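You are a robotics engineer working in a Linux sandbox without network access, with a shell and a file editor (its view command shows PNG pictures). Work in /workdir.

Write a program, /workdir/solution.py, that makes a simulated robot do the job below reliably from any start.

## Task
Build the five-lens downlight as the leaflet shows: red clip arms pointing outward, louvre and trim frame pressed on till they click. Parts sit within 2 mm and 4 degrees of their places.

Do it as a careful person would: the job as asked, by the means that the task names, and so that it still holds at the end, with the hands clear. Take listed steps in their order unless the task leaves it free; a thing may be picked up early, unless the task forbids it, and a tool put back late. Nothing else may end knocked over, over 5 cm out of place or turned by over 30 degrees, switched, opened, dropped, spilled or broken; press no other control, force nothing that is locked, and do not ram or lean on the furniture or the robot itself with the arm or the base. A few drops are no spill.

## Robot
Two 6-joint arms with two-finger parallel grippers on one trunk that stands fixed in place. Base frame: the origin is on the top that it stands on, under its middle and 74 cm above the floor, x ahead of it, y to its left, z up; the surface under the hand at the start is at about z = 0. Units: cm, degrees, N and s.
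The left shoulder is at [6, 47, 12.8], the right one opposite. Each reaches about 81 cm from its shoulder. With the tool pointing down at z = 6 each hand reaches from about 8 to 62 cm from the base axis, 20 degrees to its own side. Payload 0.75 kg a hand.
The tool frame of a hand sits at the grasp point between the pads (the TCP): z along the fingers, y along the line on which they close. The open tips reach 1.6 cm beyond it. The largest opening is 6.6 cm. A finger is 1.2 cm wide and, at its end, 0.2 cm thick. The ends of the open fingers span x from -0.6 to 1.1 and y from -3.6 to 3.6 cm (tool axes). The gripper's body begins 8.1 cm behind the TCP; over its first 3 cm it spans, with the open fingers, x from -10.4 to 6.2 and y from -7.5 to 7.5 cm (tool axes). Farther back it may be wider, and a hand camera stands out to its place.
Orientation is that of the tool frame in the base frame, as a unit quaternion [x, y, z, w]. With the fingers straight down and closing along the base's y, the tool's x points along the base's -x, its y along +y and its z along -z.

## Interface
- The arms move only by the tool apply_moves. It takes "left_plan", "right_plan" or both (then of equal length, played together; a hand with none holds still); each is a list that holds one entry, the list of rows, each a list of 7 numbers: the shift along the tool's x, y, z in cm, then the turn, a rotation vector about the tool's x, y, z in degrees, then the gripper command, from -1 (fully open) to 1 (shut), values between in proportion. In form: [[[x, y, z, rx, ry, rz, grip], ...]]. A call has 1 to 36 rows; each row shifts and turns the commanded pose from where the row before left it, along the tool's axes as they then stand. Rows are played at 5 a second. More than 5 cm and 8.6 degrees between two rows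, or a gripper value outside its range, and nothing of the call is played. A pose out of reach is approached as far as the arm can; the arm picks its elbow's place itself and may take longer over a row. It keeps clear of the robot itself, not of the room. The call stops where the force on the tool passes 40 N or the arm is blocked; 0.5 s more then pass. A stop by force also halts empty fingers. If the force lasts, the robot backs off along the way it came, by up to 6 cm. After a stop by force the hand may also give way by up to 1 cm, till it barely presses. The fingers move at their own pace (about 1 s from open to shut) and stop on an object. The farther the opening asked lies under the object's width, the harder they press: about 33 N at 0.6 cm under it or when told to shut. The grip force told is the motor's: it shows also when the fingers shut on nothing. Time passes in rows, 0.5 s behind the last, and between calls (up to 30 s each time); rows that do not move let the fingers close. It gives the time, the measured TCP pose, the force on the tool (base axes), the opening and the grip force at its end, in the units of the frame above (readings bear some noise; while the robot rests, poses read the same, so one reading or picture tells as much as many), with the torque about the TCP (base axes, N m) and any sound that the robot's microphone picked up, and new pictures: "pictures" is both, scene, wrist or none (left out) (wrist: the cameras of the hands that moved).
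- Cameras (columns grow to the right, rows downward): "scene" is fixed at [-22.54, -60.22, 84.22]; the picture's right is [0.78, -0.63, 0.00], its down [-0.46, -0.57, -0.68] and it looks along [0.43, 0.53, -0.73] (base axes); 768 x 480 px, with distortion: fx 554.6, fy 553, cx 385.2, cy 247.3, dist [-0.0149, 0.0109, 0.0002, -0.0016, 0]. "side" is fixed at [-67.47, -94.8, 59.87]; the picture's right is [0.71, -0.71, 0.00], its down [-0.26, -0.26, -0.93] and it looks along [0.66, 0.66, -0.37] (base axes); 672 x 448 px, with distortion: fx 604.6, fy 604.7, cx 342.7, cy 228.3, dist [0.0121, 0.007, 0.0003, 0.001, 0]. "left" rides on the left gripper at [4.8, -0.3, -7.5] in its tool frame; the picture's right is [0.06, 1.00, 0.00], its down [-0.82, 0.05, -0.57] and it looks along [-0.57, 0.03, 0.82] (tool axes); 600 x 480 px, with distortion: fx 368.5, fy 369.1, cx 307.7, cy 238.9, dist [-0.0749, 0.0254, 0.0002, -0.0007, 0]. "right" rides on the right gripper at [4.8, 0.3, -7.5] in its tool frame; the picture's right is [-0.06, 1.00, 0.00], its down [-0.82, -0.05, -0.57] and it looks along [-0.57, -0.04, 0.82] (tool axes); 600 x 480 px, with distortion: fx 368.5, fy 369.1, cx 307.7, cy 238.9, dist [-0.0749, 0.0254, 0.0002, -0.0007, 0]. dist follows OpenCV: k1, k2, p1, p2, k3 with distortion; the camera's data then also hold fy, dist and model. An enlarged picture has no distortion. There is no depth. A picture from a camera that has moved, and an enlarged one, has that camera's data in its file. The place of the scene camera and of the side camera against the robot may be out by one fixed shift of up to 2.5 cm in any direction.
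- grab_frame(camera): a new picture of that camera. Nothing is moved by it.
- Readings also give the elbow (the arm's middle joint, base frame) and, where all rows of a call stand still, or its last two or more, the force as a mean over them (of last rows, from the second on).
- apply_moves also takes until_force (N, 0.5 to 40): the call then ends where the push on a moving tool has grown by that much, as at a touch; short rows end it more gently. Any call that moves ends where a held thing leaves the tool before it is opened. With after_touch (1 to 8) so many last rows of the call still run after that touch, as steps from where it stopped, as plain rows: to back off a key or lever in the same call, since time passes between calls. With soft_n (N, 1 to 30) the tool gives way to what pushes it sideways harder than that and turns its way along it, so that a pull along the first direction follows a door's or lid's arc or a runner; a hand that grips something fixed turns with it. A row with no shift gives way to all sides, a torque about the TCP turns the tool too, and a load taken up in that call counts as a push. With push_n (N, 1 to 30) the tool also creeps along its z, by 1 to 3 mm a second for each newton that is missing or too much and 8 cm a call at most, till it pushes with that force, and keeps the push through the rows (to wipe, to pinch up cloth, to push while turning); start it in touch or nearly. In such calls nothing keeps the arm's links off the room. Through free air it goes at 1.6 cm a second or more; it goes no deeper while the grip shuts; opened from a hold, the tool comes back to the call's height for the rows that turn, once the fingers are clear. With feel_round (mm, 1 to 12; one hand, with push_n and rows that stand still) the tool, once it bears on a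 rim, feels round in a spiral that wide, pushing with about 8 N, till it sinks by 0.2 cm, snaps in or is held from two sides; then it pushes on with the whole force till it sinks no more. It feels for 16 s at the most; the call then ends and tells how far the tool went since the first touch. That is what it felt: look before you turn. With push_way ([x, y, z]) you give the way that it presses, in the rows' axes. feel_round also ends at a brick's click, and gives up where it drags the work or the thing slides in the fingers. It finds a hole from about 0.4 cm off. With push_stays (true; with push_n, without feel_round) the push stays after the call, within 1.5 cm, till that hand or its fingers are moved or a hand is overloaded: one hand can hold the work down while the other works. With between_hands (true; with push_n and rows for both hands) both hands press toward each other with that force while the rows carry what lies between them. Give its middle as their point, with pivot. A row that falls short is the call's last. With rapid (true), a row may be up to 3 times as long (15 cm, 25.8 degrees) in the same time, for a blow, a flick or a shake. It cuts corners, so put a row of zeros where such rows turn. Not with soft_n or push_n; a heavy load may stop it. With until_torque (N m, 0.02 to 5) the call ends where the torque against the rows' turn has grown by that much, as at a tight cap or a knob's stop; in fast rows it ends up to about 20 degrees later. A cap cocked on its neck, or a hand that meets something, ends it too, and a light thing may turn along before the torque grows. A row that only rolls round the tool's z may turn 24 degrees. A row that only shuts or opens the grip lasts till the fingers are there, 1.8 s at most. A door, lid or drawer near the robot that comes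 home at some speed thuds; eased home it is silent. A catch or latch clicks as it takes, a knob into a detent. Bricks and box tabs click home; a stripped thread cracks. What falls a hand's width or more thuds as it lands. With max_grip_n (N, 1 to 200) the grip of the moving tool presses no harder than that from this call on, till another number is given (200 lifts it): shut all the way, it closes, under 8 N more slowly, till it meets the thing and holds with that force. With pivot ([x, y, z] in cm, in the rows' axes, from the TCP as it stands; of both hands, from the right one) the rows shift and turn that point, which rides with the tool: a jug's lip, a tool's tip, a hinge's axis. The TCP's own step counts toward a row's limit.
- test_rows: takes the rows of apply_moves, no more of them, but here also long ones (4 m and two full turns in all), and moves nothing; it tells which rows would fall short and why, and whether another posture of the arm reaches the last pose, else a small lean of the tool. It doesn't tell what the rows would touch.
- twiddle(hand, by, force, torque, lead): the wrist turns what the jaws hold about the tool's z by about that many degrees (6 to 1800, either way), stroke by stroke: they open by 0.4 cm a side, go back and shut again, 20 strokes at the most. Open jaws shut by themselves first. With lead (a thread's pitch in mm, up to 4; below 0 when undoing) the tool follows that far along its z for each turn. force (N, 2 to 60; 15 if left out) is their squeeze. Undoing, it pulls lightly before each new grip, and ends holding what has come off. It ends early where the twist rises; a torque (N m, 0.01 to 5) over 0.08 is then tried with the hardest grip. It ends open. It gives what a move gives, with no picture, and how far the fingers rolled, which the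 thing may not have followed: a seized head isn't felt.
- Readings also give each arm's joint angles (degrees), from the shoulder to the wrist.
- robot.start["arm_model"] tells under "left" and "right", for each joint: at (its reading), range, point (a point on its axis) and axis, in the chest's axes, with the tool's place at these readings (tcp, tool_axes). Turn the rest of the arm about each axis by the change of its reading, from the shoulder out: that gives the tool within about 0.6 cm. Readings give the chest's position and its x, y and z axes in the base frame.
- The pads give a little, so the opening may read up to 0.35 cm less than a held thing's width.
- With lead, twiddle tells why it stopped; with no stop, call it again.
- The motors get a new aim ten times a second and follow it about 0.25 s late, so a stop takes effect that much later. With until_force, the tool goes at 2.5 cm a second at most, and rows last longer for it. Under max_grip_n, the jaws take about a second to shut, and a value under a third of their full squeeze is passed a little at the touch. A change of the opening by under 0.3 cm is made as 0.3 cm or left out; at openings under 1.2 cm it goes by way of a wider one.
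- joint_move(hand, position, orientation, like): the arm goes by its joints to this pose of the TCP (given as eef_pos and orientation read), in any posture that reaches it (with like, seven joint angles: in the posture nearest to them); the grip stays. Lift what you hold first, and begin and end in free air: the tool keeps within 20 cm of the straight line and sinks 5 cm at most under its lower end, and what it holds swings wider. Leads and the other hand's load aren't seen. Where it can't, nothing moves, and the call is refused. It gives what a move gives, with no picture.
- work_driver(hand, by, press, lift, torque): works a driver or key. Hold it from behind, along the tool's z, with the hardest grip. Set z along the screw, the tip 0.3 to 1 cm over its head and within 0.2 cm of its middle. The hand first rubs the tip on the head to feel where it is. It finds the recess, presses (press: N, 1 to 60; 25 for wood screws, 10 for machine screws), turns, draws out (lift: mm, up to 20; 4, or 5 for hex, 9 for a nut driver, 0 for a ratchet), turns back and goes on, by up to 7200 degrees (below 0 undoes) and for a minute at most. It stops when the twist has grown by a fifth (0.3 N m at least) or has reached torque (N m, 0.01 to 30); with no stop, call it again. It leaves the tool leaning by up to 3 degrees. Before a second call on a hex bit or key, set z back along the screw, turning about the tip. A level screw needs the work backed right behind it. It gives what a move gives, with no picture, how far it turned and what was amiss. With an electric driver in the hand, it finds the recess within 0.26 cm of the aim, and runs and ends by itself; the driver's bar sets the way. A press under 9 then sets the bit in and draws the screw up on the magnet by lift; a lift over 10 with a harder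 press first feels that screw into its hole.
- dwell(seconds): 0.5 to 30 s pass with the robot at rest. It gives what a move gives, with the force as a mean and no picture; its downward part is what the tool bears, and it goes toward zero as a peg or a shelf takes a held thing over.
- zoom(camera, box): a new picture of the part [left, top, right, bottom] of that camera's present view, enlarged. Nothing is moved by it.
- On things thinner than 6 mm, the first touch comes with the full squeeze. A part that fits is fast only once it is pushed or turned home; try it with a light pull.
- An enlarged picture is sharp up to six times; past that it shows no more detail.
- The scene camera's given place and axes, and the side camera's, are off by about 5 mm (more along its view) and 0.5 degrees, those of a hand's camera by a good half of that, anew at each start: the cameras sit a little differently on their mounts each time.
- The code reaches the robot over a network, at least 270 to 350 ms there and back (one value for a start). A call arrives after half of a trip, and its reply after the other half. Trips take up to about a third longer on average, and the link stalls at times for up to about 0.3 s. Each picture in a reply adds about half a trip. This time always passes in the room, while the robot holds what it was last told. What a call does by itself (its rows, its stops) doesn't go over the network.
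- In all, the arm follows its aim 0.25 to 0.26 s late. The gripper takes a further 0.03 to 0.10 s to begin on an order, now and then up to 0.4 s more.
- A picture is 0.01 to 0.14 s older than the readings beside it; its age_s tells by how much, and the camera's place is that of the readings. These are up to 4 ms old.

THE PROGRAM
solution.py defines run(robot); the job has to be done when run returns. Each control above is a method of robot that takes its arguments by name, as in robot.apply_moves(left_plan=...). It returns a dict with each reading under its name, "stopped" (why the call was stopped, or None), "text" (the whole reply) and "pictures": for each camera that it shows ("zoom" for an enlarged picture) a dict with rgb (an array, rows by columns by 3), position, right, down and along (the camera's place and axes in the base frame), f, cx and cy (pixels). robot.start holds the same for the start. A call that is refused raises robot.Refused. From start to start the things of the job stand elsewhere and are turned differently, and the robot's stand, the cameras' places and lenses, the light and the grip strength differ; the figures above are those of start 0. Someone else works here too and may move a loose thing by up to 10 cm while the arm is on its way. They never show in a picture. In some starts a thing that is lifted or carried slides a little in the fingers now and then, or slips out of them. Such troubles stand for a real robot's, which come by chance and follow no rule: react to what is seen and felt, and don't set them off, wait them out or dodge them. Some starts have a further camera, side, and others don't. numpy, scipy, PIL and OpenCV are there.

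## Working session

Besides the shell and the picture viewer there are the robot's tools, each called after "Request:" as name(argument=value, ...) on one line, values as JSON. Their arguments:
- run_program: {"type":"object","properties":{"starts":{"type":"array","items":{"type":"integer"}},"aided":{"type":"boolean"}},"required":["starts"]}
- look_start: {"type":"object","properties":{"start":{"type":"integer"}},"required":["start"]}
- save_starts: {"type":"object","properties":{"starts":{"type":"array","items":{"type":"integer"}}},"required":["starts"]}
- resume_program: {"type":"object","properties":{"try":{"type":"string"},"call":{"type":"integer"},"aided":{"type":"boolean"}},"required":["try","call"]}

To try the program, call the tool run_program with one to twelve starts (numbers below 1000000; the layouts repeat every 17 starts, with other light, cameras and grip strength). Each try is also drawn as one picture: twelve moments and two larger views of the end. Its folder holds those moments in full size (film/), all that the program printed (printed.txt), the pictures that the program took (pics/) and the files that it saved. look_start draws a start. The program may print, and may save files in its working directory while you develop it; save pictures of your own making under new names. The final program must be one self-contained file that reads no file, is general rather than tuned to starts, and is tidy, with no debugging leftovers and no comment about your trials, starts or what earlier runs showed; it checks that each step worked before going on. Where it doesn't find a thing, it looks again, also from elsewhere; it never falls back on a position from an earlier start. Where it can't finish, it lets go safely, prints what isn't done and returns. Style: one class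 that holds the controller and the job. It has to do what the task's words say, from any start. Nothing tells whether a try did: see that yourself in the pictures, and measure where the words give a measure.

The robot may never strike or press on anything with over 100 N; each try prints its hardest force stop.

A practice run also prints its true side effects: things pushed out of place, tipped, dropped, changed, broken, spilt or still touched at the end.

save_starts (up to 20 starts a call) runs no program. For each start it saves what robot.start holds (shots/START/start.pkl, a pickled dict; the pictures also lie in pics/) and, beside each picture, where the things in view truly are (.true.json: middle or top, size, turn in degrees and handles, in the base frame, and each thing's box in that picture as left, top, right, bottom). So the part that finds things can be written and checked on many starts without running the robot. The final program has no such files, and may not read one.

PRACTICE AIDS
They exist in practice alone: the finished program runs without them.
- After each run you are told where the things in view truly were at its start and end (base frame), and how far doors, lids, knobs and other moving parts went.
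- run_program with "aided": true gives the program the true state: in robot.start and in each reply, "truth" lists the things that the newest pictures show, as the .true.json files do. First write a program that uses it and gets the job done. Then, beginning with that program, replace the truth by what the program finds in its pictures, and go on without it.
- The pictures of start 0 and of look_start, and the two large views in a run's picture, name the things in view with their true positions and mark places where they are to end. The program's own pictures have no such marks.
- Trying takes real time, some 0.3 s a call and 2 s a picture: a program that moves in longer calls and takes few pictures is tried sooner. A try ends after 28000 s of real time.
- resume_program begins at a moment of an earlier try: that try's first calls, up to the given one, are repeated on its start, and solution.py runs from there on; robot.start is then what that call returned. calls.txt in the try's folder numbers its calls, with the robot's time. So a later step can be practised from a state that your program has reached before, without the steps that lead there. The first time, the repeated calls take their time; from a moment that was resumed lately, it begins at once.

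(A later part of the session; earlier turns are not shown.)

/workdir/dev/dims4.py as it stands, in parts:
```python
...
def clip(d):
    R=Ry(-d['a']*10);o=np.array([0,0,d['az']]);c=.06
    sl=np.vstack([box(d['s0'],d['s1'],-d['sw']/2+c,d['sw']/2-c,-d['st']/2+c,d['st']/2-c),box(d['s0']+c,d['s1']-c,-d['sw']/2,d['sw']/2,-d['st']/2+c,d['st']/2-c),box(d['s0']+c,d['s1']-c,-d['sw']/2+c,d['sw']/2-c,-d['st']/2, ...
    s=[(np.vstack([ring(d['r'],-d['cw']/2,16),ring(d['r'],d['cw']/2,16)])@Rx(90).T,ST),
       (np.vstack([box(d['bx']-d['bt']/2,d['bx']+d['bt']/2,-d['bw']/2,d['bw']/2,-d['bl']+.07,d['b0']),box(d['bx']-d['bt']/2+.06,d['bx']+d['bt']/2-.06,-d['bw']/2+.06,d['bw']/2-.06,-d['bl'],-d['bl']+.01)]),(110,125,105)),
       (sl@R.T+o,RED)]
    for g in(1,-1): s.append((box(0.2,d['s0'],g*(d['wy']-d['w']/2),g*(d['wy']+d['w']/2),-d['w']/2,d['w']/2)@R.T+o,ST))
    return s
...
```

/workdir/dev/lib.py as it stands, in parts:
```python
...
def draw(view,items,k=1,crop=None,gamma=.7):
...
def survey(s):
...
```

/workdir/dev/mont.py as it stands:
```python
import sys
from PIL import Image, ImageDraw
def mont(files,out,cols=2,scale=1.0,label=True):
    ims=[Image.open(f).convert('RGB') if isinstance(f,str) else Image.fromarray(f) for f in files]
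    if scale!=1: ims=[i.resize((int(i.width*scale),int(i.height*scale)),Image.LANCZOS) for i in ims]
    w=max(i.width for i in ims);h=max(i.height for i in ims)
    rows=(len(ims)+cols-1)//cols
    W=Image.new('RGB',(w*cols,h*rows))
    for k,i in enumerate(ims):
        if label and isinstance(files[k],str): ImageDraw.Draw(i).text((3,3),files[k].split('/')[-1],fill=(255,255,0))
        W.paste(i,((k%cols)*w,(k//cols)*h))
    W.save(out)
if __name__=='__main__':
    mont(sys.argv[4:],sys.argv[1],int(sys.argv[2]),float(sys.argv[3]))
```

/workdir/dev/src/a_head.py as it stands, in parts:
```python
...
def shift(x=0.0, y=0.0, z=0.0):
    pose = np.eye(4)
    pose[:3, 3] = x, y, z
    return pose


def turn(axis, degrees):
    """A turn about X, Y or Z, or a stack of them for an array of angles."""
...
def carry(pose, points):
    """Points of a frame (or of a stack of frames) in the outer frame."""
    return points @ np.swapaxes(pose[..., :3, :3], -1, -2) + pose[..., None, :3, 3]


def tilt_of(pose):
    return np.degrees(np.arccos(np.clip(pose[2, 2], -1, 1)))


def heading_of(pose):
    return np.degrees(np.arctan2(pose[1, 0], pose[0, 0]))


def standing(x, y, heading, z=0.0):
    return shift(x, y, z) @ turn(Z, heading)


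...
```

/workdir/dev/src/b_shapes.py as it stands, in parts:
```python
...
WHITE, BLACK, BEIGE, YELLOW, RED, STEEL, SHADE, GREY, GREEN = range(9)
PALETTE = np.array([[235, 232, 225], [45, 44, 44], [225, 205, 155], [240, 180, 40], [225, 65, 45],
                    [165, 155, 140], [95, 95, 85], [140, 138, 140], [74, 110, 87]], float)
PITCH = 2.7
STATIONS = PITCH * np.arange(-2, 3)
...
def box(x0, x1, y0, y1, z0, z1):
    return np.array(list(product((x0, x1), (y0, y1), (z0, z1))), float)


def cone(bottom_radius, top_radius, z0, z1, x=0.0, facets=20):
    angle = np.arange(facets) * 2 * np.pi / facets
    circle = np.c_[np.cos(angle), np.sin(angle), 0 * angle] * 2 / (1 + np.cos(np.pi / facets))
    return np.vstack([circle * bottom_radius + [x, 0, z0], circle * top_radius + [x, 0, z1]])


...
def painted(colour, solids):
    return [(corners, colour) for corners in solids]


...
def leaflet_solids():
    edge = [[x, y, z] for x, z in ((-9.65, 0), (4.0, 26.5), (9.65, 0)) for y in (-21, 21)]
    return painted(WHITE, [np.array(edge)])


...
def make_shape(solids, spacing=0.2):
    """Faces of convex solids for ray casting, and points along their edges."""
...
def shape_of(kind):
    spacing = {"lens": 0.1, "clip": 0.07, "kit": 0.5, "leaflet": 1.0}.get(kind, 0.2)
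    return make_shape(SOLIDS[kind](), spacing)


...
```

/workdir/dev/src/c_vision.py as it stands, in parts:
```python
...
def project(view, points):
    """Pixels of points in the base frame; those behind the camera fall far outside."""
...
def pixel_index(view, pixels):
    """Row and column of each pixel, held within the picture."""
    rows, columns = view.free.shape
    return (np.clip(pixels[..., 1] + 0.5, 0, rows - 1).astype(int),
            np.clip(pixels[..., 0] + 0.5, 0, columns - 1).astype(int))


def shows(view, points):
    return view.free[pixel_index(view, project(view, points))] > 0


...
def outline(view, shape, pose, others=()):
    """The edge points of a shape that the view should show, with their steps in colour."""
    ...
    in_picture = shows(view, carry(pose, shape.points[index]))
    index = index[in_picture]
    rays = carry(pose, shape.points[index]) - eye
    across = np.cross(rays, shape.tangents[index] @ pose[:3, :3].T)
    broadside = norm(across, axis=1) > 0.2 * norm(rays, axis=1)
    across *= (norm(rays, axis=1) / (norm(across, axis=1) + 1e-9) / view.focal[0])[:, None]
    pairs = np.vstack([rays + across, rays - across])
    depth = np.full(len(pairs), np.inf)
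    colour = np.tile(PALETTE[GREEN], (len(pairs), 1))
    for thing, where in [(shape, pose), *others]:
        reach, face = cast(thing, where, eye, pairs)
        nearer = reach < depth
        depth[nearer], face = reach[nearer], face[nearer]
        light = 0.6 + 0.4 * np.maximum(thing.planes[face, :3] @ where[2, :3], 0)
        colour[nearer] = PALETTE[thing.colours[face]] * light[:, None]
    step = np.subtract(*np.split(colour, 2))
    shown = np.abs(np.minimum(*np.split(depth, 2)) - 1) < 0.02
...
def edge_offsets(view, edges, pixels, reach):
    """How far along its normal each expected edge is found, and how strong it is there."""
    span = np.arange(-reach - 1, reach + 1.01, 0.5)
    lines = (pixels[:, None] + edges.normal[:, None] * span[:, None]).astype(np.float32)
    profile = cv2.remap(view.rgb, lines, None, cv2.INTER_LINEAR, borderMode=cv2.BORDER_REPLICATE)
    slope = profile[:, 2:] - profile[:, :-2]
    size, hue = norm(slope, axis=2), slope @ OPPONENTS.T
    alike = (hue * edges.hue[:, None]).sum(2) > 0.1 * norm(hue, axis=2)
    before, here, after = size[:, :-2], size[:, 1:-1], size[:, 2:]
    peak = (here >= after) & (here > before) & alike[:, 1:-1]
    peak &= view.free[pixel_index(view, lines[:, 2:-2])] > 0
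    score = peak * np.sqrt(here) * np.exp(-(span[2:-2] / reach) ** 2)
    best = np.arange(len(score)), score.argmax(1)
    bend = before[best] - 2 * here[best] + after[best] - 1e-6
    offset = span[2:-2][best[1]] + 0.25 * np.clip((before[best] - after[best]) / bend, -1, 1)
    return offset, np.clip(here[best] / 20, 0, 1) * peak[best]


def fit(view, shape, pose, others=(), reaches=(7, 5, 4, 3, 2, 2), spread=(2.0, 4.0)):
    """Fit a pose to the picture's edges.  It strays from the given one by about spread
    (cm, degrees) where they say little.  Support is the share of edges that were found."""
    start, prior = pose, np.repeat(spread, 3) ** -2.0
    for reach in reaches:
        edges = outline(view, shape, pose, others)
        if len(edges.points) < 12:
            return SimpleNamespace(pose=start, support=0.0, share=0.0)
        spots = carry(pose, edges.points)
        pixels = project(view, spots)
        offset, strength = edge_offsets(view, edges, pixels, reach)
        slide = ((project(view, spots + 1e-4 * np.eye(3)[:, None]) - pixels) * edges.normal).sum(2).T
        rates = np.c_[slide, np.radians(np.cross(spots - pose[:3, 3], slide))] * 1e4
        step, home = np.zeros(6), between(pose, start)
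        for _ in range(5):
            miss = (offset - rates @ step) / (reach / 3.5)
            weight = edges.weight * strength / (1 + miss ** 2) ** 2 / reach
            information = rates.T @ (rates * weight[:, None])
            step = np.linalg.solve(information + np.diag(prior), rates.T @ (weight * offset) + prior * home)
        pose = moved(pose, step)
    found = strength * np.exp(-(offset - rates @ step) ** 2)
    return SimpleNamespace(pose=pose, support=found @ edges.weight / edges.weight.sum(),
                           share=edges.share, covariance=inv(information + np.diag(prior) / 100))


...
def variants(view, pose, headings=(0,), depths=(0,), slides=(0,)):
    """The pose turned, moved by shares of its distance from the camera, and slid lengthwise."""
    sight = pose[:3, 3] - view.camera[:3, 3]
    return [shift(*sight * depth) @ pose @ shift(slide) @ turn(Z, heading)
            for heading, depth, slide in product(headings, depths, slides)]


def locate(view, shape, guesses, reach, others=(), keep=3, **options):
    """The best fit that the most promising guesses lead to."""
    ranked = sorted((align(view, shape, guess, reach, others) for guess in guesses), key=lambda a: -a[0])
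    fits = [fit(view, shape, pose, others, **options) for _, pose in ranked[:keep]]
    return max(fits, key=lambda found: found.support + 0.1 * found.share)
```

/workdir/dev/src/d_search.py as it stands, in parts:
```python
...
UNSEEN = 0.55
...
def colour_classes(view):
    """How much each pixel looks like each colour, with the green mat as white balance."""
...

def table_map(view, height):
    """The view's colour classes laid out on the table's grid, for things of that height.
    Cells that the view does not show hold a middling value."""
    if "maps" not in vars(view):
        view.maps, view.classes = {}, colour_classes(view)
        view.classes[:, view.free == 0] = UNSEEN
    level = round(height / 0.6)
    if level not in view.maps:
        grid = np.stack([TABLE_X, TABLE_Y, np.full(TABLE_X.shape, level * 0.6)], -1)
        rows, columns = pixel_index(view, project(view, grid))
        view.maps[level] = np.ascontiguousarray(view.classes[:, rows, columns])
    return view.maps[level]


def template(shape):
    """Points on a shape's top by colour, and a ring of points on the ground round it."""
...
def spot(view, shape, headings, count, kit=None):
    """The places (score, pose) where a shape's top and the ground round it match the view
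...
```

View /workdir/v/a.png

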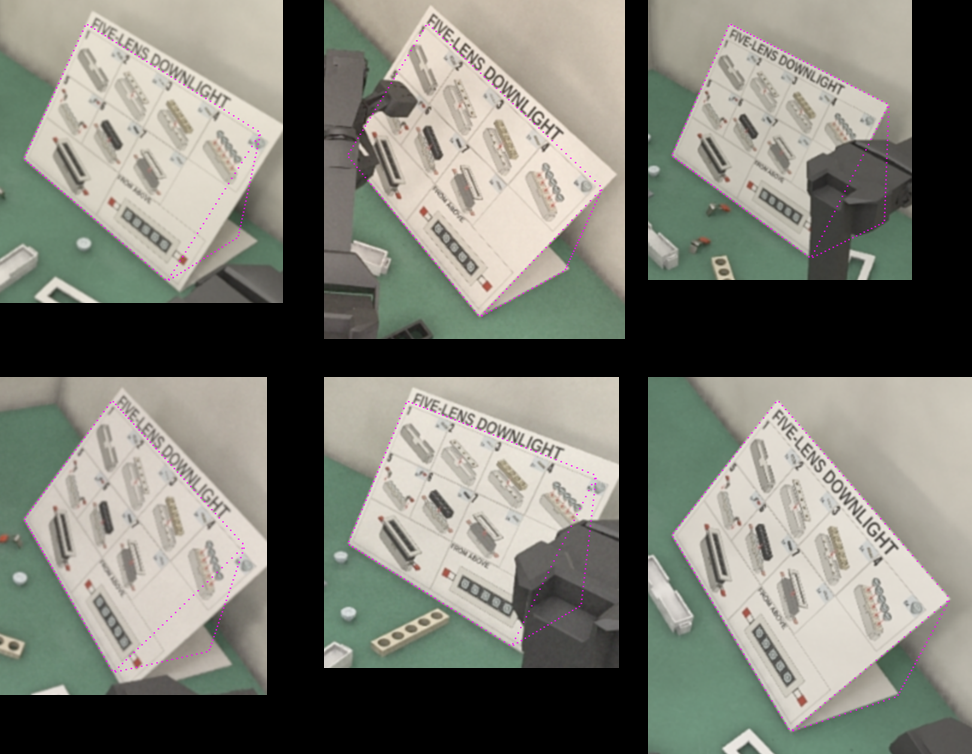

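```bash
cd /workdir; python3 - <<'E'
p='dev/src/b_shapes.py';s=open(p).read()
s=s.replace('''    edge = [[x, y, z] for x, z in ((-9.65, 0), (4.0, 26.5), (9.65, 0)) for y in (-21, 21)]
    return painted(WHITE, [np.array(edge)])
''','''    return painted(WHITE, [carry(turn(Y, 27.2), box(0, 0.1, -21, 21, 0, 29.7))])
''')
s+='''

# How each part is gripped and where it belongs: its width, the height of the fingertips
# on it, and its seats in the body's frame.
WIDTH = {"body": 3.4, "board": 2.6, "carrier": 2.7, "lens": 2.4, "clip": 1.6, "louvre": 3.4, "trim": 5.4}
SEATS = {"board": [shift(z=1.72)], "carrier": [shift(z=1.88)],
         "lens": [shift(x, 0, 2.15) for x in STATIONS],
         "clip": [turn(Z, angle) @ shift(7.93, 0, 2.56) for angle in (0, 180)],
         "louvre": [shift(z=2.8)], "trim": [shift(z=4.48)]}
SMALL = ("lens", "clip")


def resting(kind, attitude):
    """A part's pose when it lies on level ground in that attitude."""
    return shift(z=-carry(attitude, shape_of(kind).corners)[:, 2].min()) @ attitude


def bounds_of(kind):
    """Convex hulls, as planes, that together enclose a thing."""
    shape = shape_of(kind)
    groups = [shape.corners]
    if kind == "kit":
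        groups = [corners for corners, colour in shape.solids if colour == GREY]
    elif kind == "leaflet":
        groups = [np.vstack([shape.corners, box(19, 19.3, -21, 21, 0, 0.1)])]
    elif kind != "lens":
        groups = [box(*np.c_[shape.low, shape.high].ravel())]
    return [np.unique(ConvexHull(corners).equations.round(5), axis=0) for corners in groups]
'''
open(p,'w').write(s)

p='dev/src/d_search.py';s=open(p).read()
s+='''

def grounded(view, pose, height):
    """The pose slid along the line of sight to a height, and levelled."""
    eye = view.camera[:3, 3]
    x, y, _ = eye + (pose[:3, 3] - eye) * (eye[2] - height) / (eye[2] - pose[2, 3])
    return standing(x, y, heading_of(pose), height)


def find_long(view, shape, kit=None, others=(), height=0.0, symmetric=True):
    """The best fit of a long thing anywhere in the view, or None."""
    fits = []
    for score, pose in spot(view, make_shape([(c + [0, 0, height], k) for c, k in shape.solids], 9)
                            if height else shape, np.arange(0, 180, 6), 2, kit):
        if score > 0.3:
            pose = pose @ shift(z=height)
            cut = not shows(view, carry(pose, shape.corners * 1.15)).all()
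            guesses = variants(view, pose, (0,) if symmetric else (0, 180), (-0.05, 0, 0.05),
                               (-PITCH, 0, PITCH) if cut else (0,))
            fits.append(locate(view, shape, guesses, 9, others))
    fits = [found for found in fits if found.support > 0.55 and found.share > 0.45]
    return max(fits, key=lambda found: found.support, default=None)


# Marks by which small parts are first spotted, their place on the part, and its usual attitudes.
MARKS = {"lens": (cone(1.1, 1.1, 1.5, 1.6), WHITE, (0, 0, 1.4)),
         "clip": (cone(0.65, 0.65, 0.5, 0.6), RED, (2.7, 0, 0.6))}
ATTITUDES = {"lens": [[np.eye(4)], [turn(Y, 56)]],
             "clip": [[turn(Y, 31)], [turn(Y, 10), turn(X, 90), turn(X, -90), turn(X, 180)]]}


def find_small(view, kind, place, others=()):
    """The best fit of a lens or a clip whose mark is near place, a point on its ground."""
    best, mark = None, np.array([MARKS[kind][2]])
    for attitudes in ATTITUDES[kind]:
        guesses = []
        for attitude in attitudes:
            lying = resting(kind, attitude)
            lying[:2, 3] -= carry(lying, mark)[0, :2]
            count = 1 if tilt_of(attitude) == 0 else 18
            guesses += list(shift(*place) @ turn(Z, np.arange(count) * 360 / count) @ lying)
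        found = locate(view, shape_of(kind), guesses, 9, others, reaches=(5, 4, 3, 2, 2), spread=(0.7, 5))
        if best is None or found.support > best.support + 0.03:
            best = found
        if best.support > 0.8:
            break
    return best
'''
open(p,'w').write(s)
E
cat > dev/t_find.py <<'E'
exec(open('/workdir/dev/lib.py').read())
res={}
ims=[]
for s in eval(sys.argv[1]):
    T,V=survey(s)
    for n,v in enumerate(V):
        if v.cam=='scene': continue
        t0=time.time();F={}
        F['kit']=find_long(v,shape_of('kit'),symmetric=False)
        kit=F['kit'].pose if F['kit'] else None
        oth=[(shape_of('kit'),kit)] if F['kit'] else []
        for k in('body','carrier','louvre','trim'): F[k]=find_long(v,shape_of(k))
        F['board']=find_long(v,shape_of('board'),kit,oth,1.5)
        o=[]
        for k,f in F.items():
            if f:
                t=[t for t in T if t['kind']==k][0];e=norm(f.pose[:2,3]-t['centre'][:2]);a=abs((heading_of(f.pose)-t['yaw']+90)%180-90)
                o.append('%s%s %.2f/%.1f z%.1f t%.0f'%('!!' if e>8 or a>10 else '',k,f.support,f.share,f.pose[2,3],tilt_of(f.pose)))
        print(s,n,v.cam[0],'%.1fs'%(time.time()-t0),*o)
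E
time python3 dev/t_find.py "[24,25,30,31]"
```

```text
24 0 l 0.6s
24 1 r 1.1s
24 3 l 1.2s kit 0.84/0.8 z-0.0 t1 body 0.83/0.6 z-0.1 t1 board 0.96/1.0 z1.9 t1
24 4 l 1.5s kit 0.76/0.8 z0.6 t1 body 0.90/1.0 z0.8 t2 louvre 0.90/0.5 z0.7 t1 trim 0.73/1.0 z1.2 t3 board 0.95/1.0 z2.3 t2
24 5 l 1.3s kit 0.75/0.9 z0.4 t2 body 0.86/1.0 z0.7 t2 board 0.92/0.9 z2.3 t1
24 6 l 1.0s kit 0.76/0.8 z0.3 t1 board 0.95/0.9 z1.9 t2
24 7 l 0.9s kit 0.78/0.7 z0.4 t1 board 0.88/0.6 z2.0 t1
24 8 l 0.9s kit 0.70/0.6 z0.4 t1
24 9 l 0.9s body 0.75/0.5 z0.7 t2
24 10 l 0.7s
24 11 r 1.2s body 0.76/0.8 z-2.8 t4
24 12 r 1.4s body 0.79/1.0 z-0.3 t7 carrier 0.78/0.7 z-2.3 t1
24 13 r 1.3s body 0.61/1.0 z0.2 t6 carrier 0.80/1.0 z-0.9 t1
24 14 r 1.2s body 0.67/1.0 z0.2 t6 louvre 0.56/0.6 z0.3 t3 trim 0.81/1.0 z0.1 t6
25 0 l 0.5s
25 1 r 0.8s trim 0.76/0.5 z0.2 t3 !!board 0.60/0.5 z1.4 t1
25 3 l 0.8s kit 0.85/0.9 z0.9 t2 board 0.96/1.0 z2.7 t0
25 4 l 1.4s kit 0.72/0.7 z1.1 t2 body 0.90/1.0 z0.8 t1 carrier 0.91/0.6 z-0.4 t1 trim 0.85/1.0 z-1.5 t5 board 0.93/1.0 z2.7 t2
25 5 l 1.2s kit 0.74/0.7 z1.3 t2 body 0.91/1.0 z1.3 t1 board 0.91/0.8 z3.0 t2
25 6 l 1.0s kit 0.75/0.9 z0.7 t2 louvre 0.65/0.6 z0.6 t1 board 0.94/1.0 z2.5 t1
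25 7 l 0.5s
25 8 l 0.6s kit 0.78/0.6 z0.8 t2
25 9 l 1.0s kit 0.63/0.6 z1.1 t2 board 0.89/0.6 z2.8 t1
25 10 l 0.3s
25 11 l 1.0s
25 12 r 1.1s carrier 0.95/0.8 z-0.4 t2 trim 0.93/1.0 z0.9 t4 !!board 0.75/0.6 z1.6 t2
25 13 r 1.4s kit 0.79/0.7 z0.3 t2 carrier 0.89/0.8 z1.0 t1 trim 0.81/0.6 z0.1 t9 board 0.93/0.7 z2.2 t2
25 14 r 1.1s carrier 0.94/1.0 z0.8 t2
25 15 r 1.3s carrier 0.93/1.0 z0.8 t3 louvre 0.63/0.6 z1.0 t5 trim 0.78/0.6 z-0.1 t8
30 0 l 0.6s kit 0.56/0.6 z-0.5 t1
30 1 r 1.0s carrier 0.95/0.7 z-2.0 t4 trim 0.92/0.6 z-1.6 t4
30 3 l 1.0s kit 0.85/0.9 z-0.5 t2 board 0.97/1.0 z-0.6 t0
30 4 l 1.4s kit 0.78/0.8 z-0.2 t0 body 0.66/0.7 z-0.3 t2 carrier 0.63/0.8 z-1.2 t2 board 0.93/1.0 z1.6 t3
30 5 l 1.1s kit 0.78/0.7 z0.2 t3 body 0.66/0.5 z0.0 t4 board 0.89/0.8 z2.5 t2
30 6 l 1.0s kit 0.78/0.9 z-0.5 t3 board 0.93/1.0 z1.4 t4
30 7 l 0.6s kit 0.87/0.6 z-0.1 t2 board 0.84/0.5 z1.5 t1
30 8 l 0.8s kit 0.73/0.5 z-0.6 t2
30 9 l 0.7s
30 10 l 0.8s
30 11 r 1.2s body 0.71/1.0 z-1.4 t2 carrier 0.91/1.0 z-0.7 t1 trim 0.95/0.9 z0.2 t6 !!board 0.61/1.0 z-0.6 t3
30 12 r 1.4s kit 0.80/0.7 z-1.3 t3 body 0.87/1.0 z-0.3 t4 carrier 0.94/1.0 z0.6 t4 louvre 0.57/0.6 z0.4 t3 board 0.92/0.9 z0.2 t4
30 13 r 1.1s body 0.86/1.0 z0.1 t5 louvre 0.56/0.6 z0.5 t1
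30 14 r 1.3s body 0.82/1.0 z-0.2 t5 carrier 0.94/1.0 z0.9 t4 louvre 0.87/1.0 z0.4 t3
31 0 l 0.8s
31 1 r 1.0s trim 0.88/0.9 z0.0 t6
31 3 l 1.0s kit 0.86/0.8 z0.4 t2 board 0.96/1.0 z2.3 t2
31 4 l 1.3s kit 0.82/0.8 z-0.2 t3 trim 0.82/0.5 z-0.8 t4 board 0.96/0.9 z1.4 t1
31 5 l 1.1s kit 0.73/0.7 z-0.0 t3 board 0.93/0.8 z1.4 t1
31 6 l 1.2s kit 0.86/0.8 z0.3 t3 board 0.97/0.9 z2.0 t1
31 7 l 0.7s
31 8 l 0.9s
31 9 l 0.4s
31 10 r 1.1s body 0.77/1.0 z0.7 t2 trim 0.95/1.0 z0.2 t3 !!board 0.94/0.5 z3.0 t1
31 11 r 1.2s body 0.82/0.5 z0.0 t1 trim 0.77/0.9 z0.0 t3
31 12 r 1.1s carrier 0.82/1.0 z-0.7 t1 trim 0.81/0.6 z-0.7 t3
31 13 r 1.3s body 0.74/0.7 z0.6 t2 carrier 0.76/0.5 z-0.3 t2 trim 0.80/0.8 z0.6 t2
real	0m58.783s
user	1m6.595s
sys	0m1.076s
```

```bash
cd /workdir; cat > /tmp/m.py <<'E'
exec(open('/workdir/dev/lib.py').read())
ims=[]
for s,n,k in((24,11,'louvre'),(24,12,'louvre'),(30,12,'louvre'),(30,13,'louvre'),(31,11,'louvre'),(31,12,'louvre'),(31,10,'board'),(24,13,'body'),(31,4,'body')):
    T,V=survey(s);v=V[n];sh=shape_of(k)
    S=spot(v,sh,np.arange(0,180,6),2)
    if not S: continue
    sc,q=S[0]
    f=locate(v,sh,variants(v,q,(0,),(-.05,0,.05),(-2.7,0,2.7)),9)
    im=draw(v,[(sh,f.pose)],3,12,.5);im=cv2.resize(im,None,fx=min(1,480/max(im.shape)),fy=min(1,480/max(im.shape)),interpolation=cv2.INTER_AREA);ims.append(im);print(s,n,k,sc,f.support,f.share,f.pose[:3,3])
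mont(ims,'v/a.png',3)
E
python3 /tmp/m.py
```

```text
24 11 louvre 0.6667273044586182 0.3864652972860864 1.0 [ 34.03 -32.81  -3.59]
24 12 louvre 0.7993577718734741 0.5125300969760537 0.8144444444444444 [ 36.95 -32.23   1.34]
30 12 louvre 0.6371139883995056 0.5663785659342542 0.6279569892473118 [ 42.41 -10.99   0.36]
30 13 louvre 0.6019676327705383 0.5593555340982783 0.578494623655914 [ 41.51 -12.14   0.52]
31 11 louvre 0.7068510055541992 0.3323107528690494 1.0 [ 22.01 -12.11  -0.53]
31 12 louvre 0.8189449906349182 0.21841179617766293 1.0 [ 21.38 -12.31  -0.34]
31 10 board 0.4307776987552643 0.4339797233478471 1.0 [ 39.54 -29.33  -2.3 ]
24 13 body 0.8304147720336914 0.6051089418492877 1.0 [32.48 -1.44  0.24]
31 4 body 0.5425469875335693 0.43669074115052636 1.0 [ 48.28 -10.32  -0.95]
```

View /workdir/v/a.png

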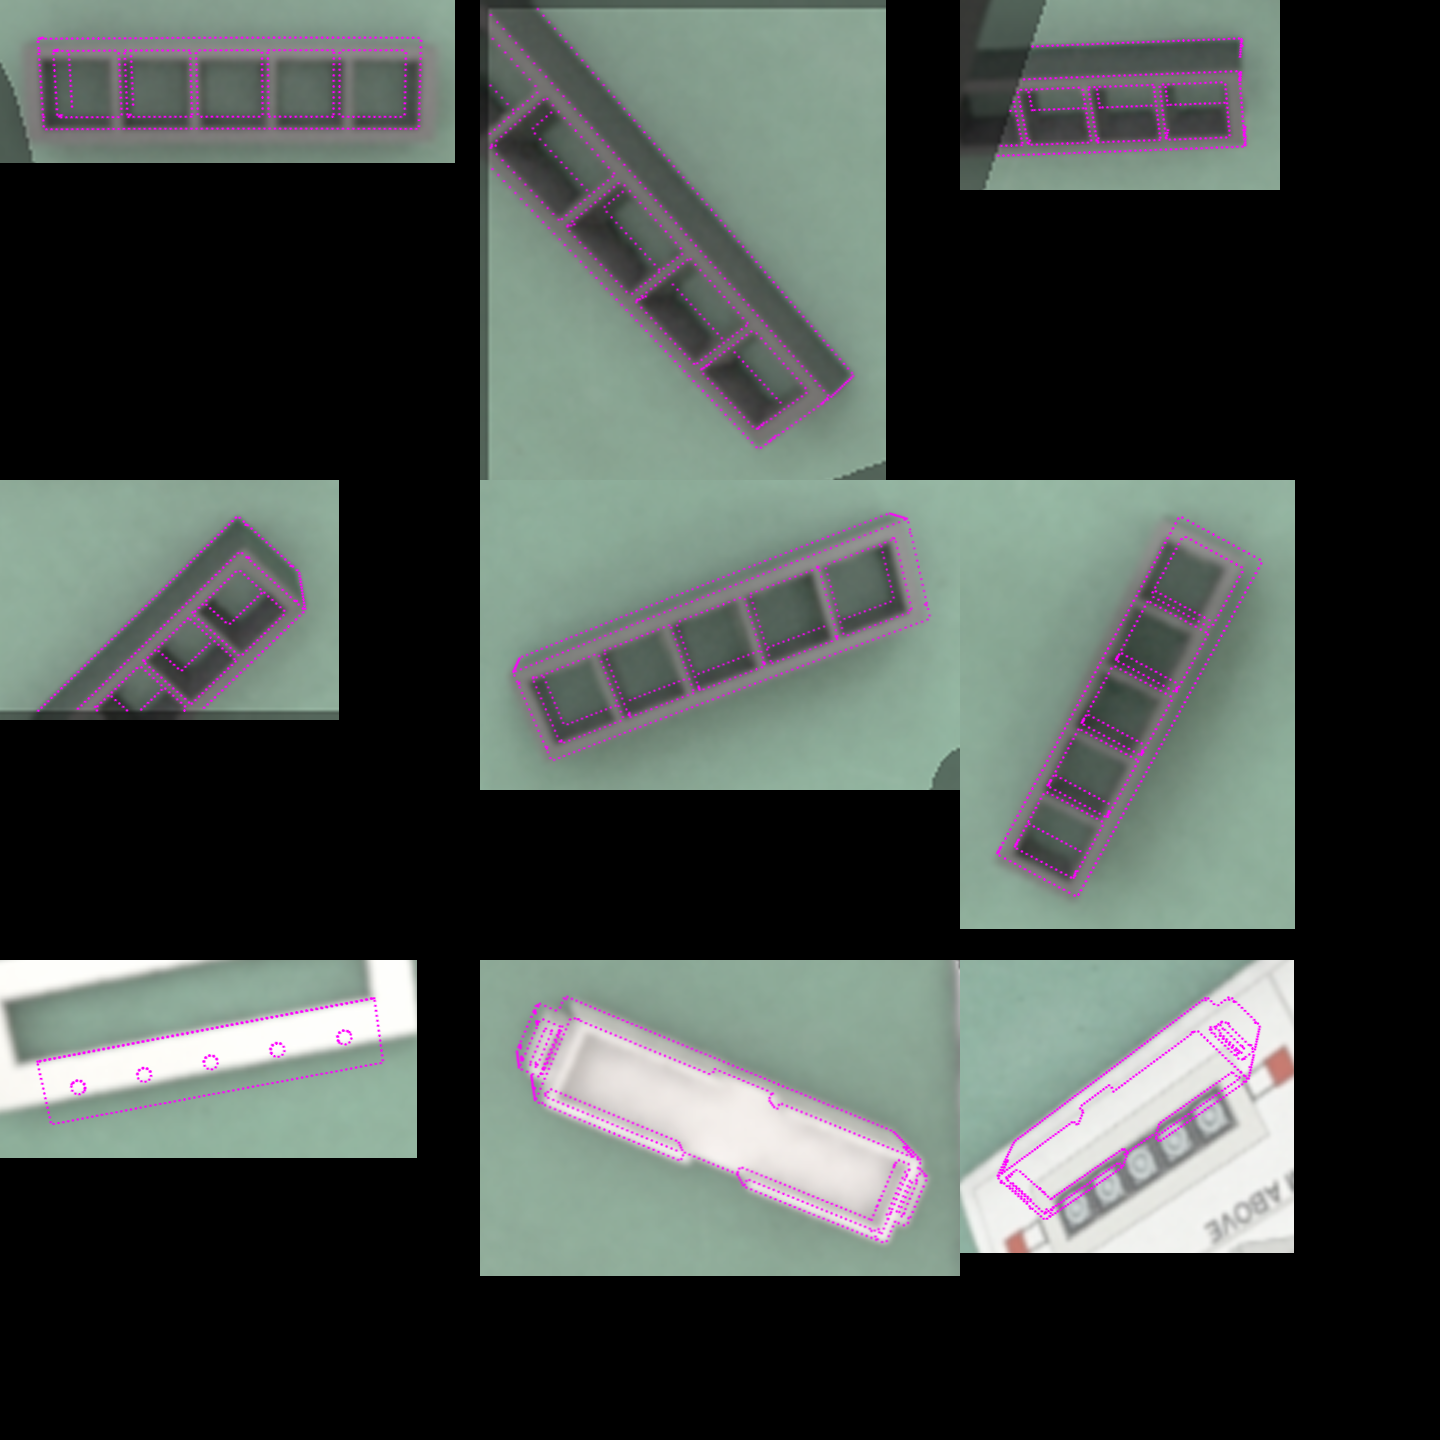

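```bash
cd /workdir; python3 - <<'E'
p='dev/src/b_shapes.py';s=open(p).read()
s=s.replace("[45, 44, 44]","[84, 82, 82]")
open(p,'w').write(s)
p='dev/src/c_vision.py';s=open(p).read()
s=s.replace("np.clip(here[best] / 20, 0, 1)","np.clip((here[best] - 3) / 10, 0, 1)")
s=s.replace("miss = (offset - rates @ step) / (reach / 3.5)","miss = (offset - rates @ step) / (reach * tolerance)").replace("for _ in range(5):\n            miss","for tolerance in (1.0, 0.6, 0.4, 0.3, 0.3):\n            miss")
open(p,'w').write(s)
p='dev/src/d_search.py';s=open(p).read()
s=s.replace('''def table_map(view, height):''','''def classes_of(view):
    if "classes" not in vars(view):
        view.classes, view.maps = colour_classes(view), {}
        view.classes[:, view.free == 0] = UNSEEN
    return view.classes


def table_map(view, height):''').replace('''    if "maps" not in vars(view):
        view.maps, view.classes = {}, colour_classes(view)
        view.classes[:, view.free == 0] = UNSEEN
    level = round(height / 0.6)
''','''    classes, level = classes_of(view), round(height / 0.6)
''').replace("np.ascontiguousarray(view.classes[:, rows, columns])","np.ascontiguousarray(classes[:, rows, columns])")
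s=s.replace('''def find_long(''','''def colour_match(view, shape, pose):
    """How well the least matching colour on a shape's top shows in the view."""
    matches = []
    for colour, points in template(shape)[0].items():
        spots = carry(pose, points)
        rows, columns = pixel_index(view, project(view, spots[shows(view, spots)]))
        matches.append(classes_of(view)[colour, rows, columns].sum() / (len(rows) + 1))
    return min(matches)


def find_long(''')
s=s.replace("if found.support > 0.55 and found.share > 0.45]","if found.support > 0.55 and found.share > 0.45\n            and colour_match(view, shape, found.pose) > 0.3]")
open(p,'w').write(s)
E
sed -i "s/o.append('%s%s %.2f\/%.1f z%.1f t%.0f'%('!!' if e>8 or a>10 else '',k,f.support,f.share,/res.setdefault(k,[]).append((f.support,colour_match(v,shape_of(k),f.pose)));o.append('%s%s %.2f\/%.1f z%.1f t%.0f'%('!!' if e>8 or a>10 else '',k,f.support,f.share,/" dev/t_find.py
echo "for k,r in res.items(): print(k,len(r),np.percentile(r,[0,10,50],axis=0).T.ravel())" >> dev/t_find.py
time python3 dev/t_find.py "[24,25,30,31]" | grep -E "!!|^[a-z]| r "
```

```text
24 1 r 1.0s louvre 0.58/0.9 z-1.7 t5
24 11 r 1.2s body 0.78/0.9 z-2.9 t5
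24 12 r 1.3s body 0.81/1.0 z-0.4 t6 carrier 0.82/0.7 z-2.9 t5 louvre 0.71/0.8 z1.4 t5
24 13 r 1.2s body 0.73/1.0 z-0.5 t6 carrier 0.80/1.0 z-0.9 t1
24 14 r 1.2s body 0.68/1.0 z0.2 t6 louvre 0.68/0.6 z0.2 t4 trim 0.81/1.0 z-0.3 t7
25 1 r 0.8s trim 0.76/0.5 z0.2 t3
25 12 r 1.1s carrier 0.95/0.8 z-0.4 t1 trim 0.93/1.0 z0.9 t3
25 13 r 1.3s kit 0.81/0.7 z0.4 t2 carrier 0.90/0.8 z1.0 t1 louvre 0.72/1.0 z0.4 t2 trim 0.84/0.6 z-0.7 t11 board 0.94/0.7 z2.3 t2
25 14 r 1.0s carrier 0.94/1.0 z0.9 t2 louvre 0.60/1.0 z0.4 t2
25 15 r 1.2s carrier 0.93/1.0 z0.8 t3 louvre 0.78/0.6 z0.5 t1 trim 0.80/0.6 z-0.9 t10
30 1 r 0.9s carrier 0.96/0.7 z-2.0 t4 trim 0.91/0.6 z-1.6 t4
30 11 r 1.2s body 0.71/1.0 z-1.5 t2 carrier 0.92/1.0 z-0.7 t1 trim 0.95/0.9 z0.2 t6
30 12 r 1.3s kit 0.82/0.7 z-1.0 t4 body 0.88/1.0 z-0.3 t4 carrier 0.95/1.0 z0.6 t4 louvre 0.72/0.6 z0.4 t3 board 0.92/0.9 z0.8 t4
30 13 r 1.1s body 0.87/1.0 z0.1 t5 louvre 0.71/0.6 z0.6 t4
30 14 r 1.2s body 0.83/1.0 z-0.3 t5 carrier 0.95/1.0 z0.9 t4 louvre 0.88/1.0 z0.4 t4
31 1 r 0.9s trim 0.88/0.9 z-0.0 t6
31 10 r 1.0s body 0.77/1.0 z-0.0 t2 trim 0.95/1.0 z0.2 t3
31 11 r 1.1s body 0.83/0.5 z-0.0 t1 louvre 0.56/1.0 z-0.3 t1 trim 0.78/0.9 z0.1 t3
31 12 r 1.0s carrier 0.82/1.0 z-0.5 t2 trim 0.82/0.6 z-0.9 t4
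31 13 r 1.2s body 0.76/0.7 z0.2 t2 carrier 0.77/0.5 z-0.2 t1 louvre 0.66/0.8 z0.0 t2 trim 0.80/0.8 z-0.7 t4
louvre 16 [0.55 0.57 0.69 0.71 0.78 0.81]
kit 25 [0.55 0.73 0.78 0.67 0.83 0.87]
body 19 [0.67 0.69 0.81 0.65 0.79 0.88]
board 21 [0.85 0.89 0.94 0.36 0.43 0.78]
trim 15 [0.73 0.77 0.82 0.79 0.84 0.9 ]
carrier 14 [0.64 0.78 0.92 0.58 0.65 0.94]
real	0m55.712s
user	1m3.405s
sys	0m0.963s
```

```bash
cd /workdir; cat >> dev/lib.py <<'E'
def diag(view,sh,pose,others=(),k=4,crop=10,gamma=.6,size=600):
    e=outline(view,sh,pose,others);px=project(view,carry(pose,e.points));off,st=edge_offsets(view,e,px,2);f=st*np.exp(-off**2)
    a=np.maximum(px.min(0)-crop,0).astype(int);b=(px.max(0)+crop).astype(int);sub=view.rgb[a[1]:b[1],a[0]:b[0]];k=min(size/max(sub.shape[:2]),10)
    im=cv2.resize((255*(sub.clip(0,255)/255)**gamma).astype(np.uint8),None,fx=k,fy=k,interpolation=cv2.INTER_CUBIC)
    for u,g in zip(px,f): cv2.circle(im,tuple(int(round(16*v)) for v in(u-a+.5)*k-.5),18,(255,0,255) if g>.5 else (255,255,0) if g>.1 else (0,80,255),-1,cv2.LINE_AA,4)
    return im
E
cat > /tmp/m.py <<'E'
exec(open('/workdir/dev/lib.py').read())
ims=[]
for s,n,k in((24,11,'louvre'),(25,14,'louvre'),(31,11,'louvre'),(31,12,'louvre')):
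    T,V=survey(s);v=V[n];sh=shape_of(k)
    S=spot(v,sh,np.arange(0,180,6),2)
    sc,q=S[0]
    f=locate(v,sh,variants(v,q,(0,),(-.05,0,.05)),9)
    ims.append(diag(v,sh,f.pose));print(s,n,k,sc,f.support,f.share,f.pose[:3,3])
mont(ims,'v/a.png',2)
E
python3 /tmp/m.py
```

```text
24 11 louvre 0.6667273044586182 0.48179328480177125 1.0 [ 33.98 -32.54  -0.17]
25 14 louvre 0.7836320996284485 0.6009881161456518 1.0 [21.01 -5.98  0.35]
31 11 louvre 0.7068510055541992 0.561606294290508 1.0 [ 22.07 -12.18  -0.3 ]
31 12 louvre 0.8189449906349182 0.4054307545631257 1.0 [ 21.58 -12.69  -0.45]
```

View /workdir/v/a.png

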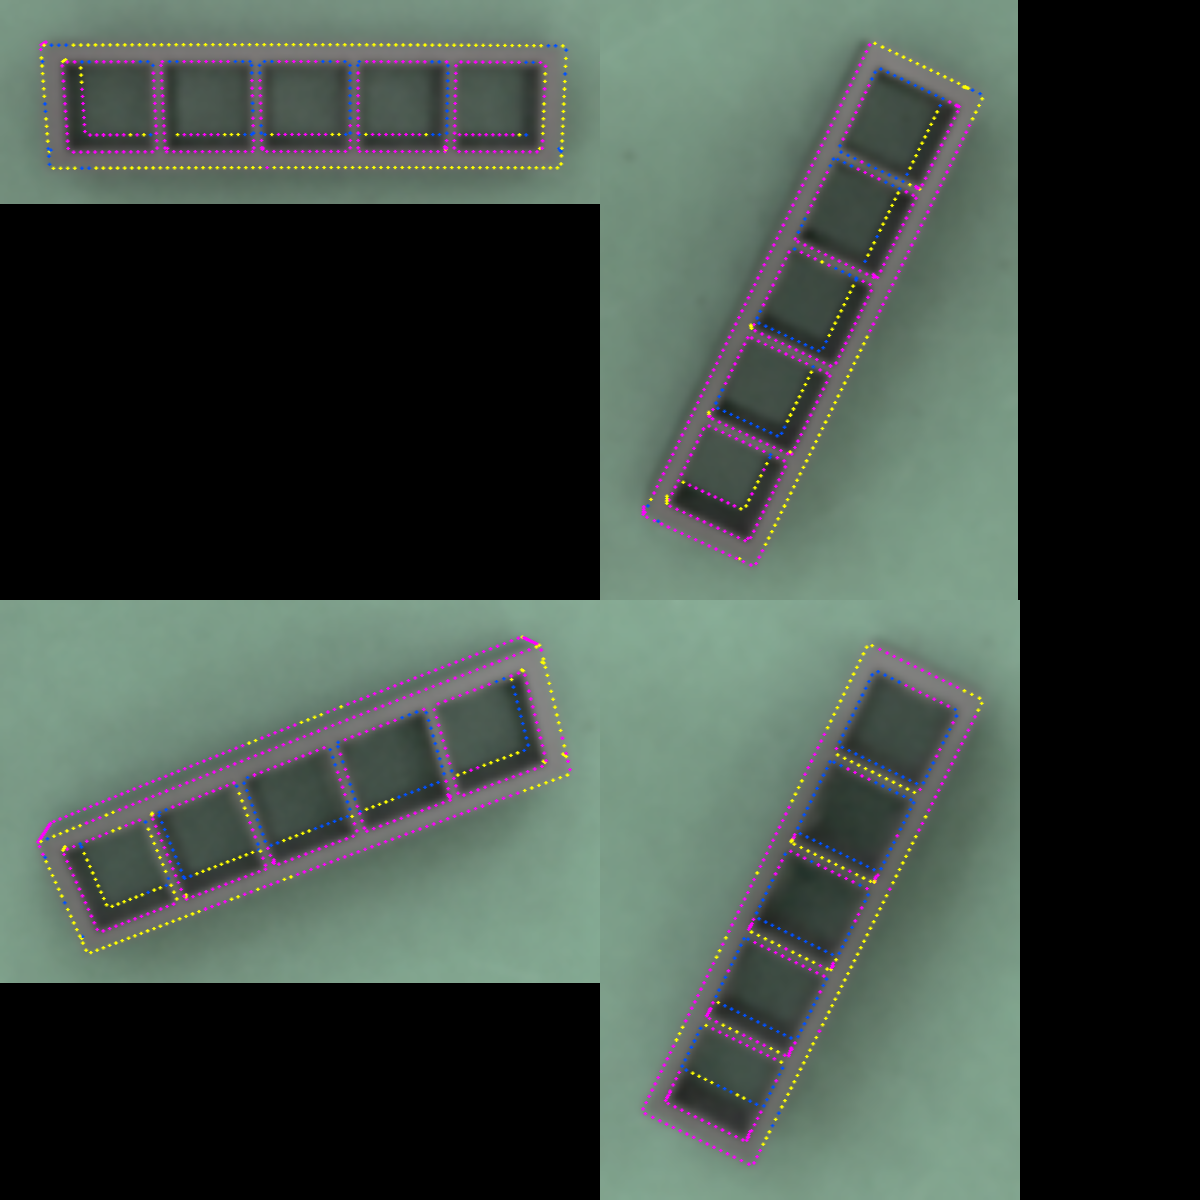

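```bash
cd /workdir; python3 - <<'E'
p='dev/src/c_vision.py';s=open(p).read()
s=s.replace("return offset, np.clip((here[best] - 3) / 10, 0, 1) * peak[best]","return offset, np.clip((here[best] - 2) / (1 + 0.08 * profile.mean((1, 2))), 0, 1) * peak[best]")
s=s.replace("np.tile(PALETTE[GREEN], (len(pairs), 1))","np.tile(0.8 * PALETTE[GREEN], (len(pairs), 1))")
open(p,'w').write(s)
E
python3 /tmp/m.py
cat > dev/t_small.py <<'E'
exec(open('/workdir/dev/lib.py').read())
res={};ims=[]
for s in eval(sys.argv[1]):
    T,V=survey(s)
    for n,v in enumerate(V):
        if v.cam=='scene': continue
        t0=time.time();K=find_long(v,shape_of('kit'),symmetric=False);kit=K.pose if K else None
        o=[]
        for k in SMALL:
            for sc,p in spot(v,make_shape(painted(MARKS[k][1],[MARKS[k][0]])),[0],7,kit):
                if sc<.35: continue
                on=kit is not None and (np.abs(carry(inv(kit),p[None,:3,3])[0,:2])<[11,8.5]).all()
                f=find_small(v,k,(*p[:2,3],.6*on),[(shape_of('kit'),kit)] if on else [])
                tt=[t for t in T if t['kind']==k];e=[norm(f.pose[:2,3]-t['centre'][:2]) for t in tt];t=tt[np.argmin(e)]
                d=norm(f.pose[:3,3]-v.camera[:3,3])
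                res.setdefault(k,[]).append((f.support,sc,min(e),d,tilt_of(f.pose),t['tilt'],(heading_of(f.pose)-t['yaw']+180)%360-180,s,n,colour_match(v,shape_of(k),f.pose),diag(v,shape_of(k),f.pose,[(shape_of('kit'),kit)] if on else [],size=150,crop=6) if f.support>0 else None))
pickle.dump(res,open('/tmp/small.pkl','wb'))
for k,r in res.items():
    r=sorted([x for x in r if x[-1] is not None],key=lambda x:x[0]);print(k,len(r),np.percentile([x[0] for x in r],[10,25,50,75]))
    r=r[::max(1,len(r)//48)][:60]
    for x in r: cv2.putText(x[-1],'%.2f s%.2f c%.1f'%(x[0],x[1],x[9]),(2,10),0,.38,(255,255,255));cv2.putText(x[-1],'d%.0f t%.0f/%d h%.0f'%(x[3],x[4],x[5],x[6]),(2,22),0,.38,(255,255,255))
    mont([x[-1] for x in r],f'v/{k}.png',10)
E
time python3 dev/t_small.py "[24,25,30,31]"
```

```text
24 11 louvre 0.6667273044586182 0.7610532935981278 1.0 [ 33.99 -32.6   -0.42]
25 14 louvre 0.7836320996284485 0.8087532842375021 1.0 [20.99 -5.99  0.37]
31 11 louvre 0.7068510055541992 0.7813957673322874 1.0 [ 22.05 -12.19  -0.31]
31 12 louvre 0.8189449906349182 0.7511926920961972 1.0 [ 21.68 -12.75  -0.73]
lens 324 [0.26 0.31 0.37 0.54]
clip 36 [0.57 0.61 0.67 0.73]
real	0m41.355s
user	0m40.950s
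sys	0m0.596s
```

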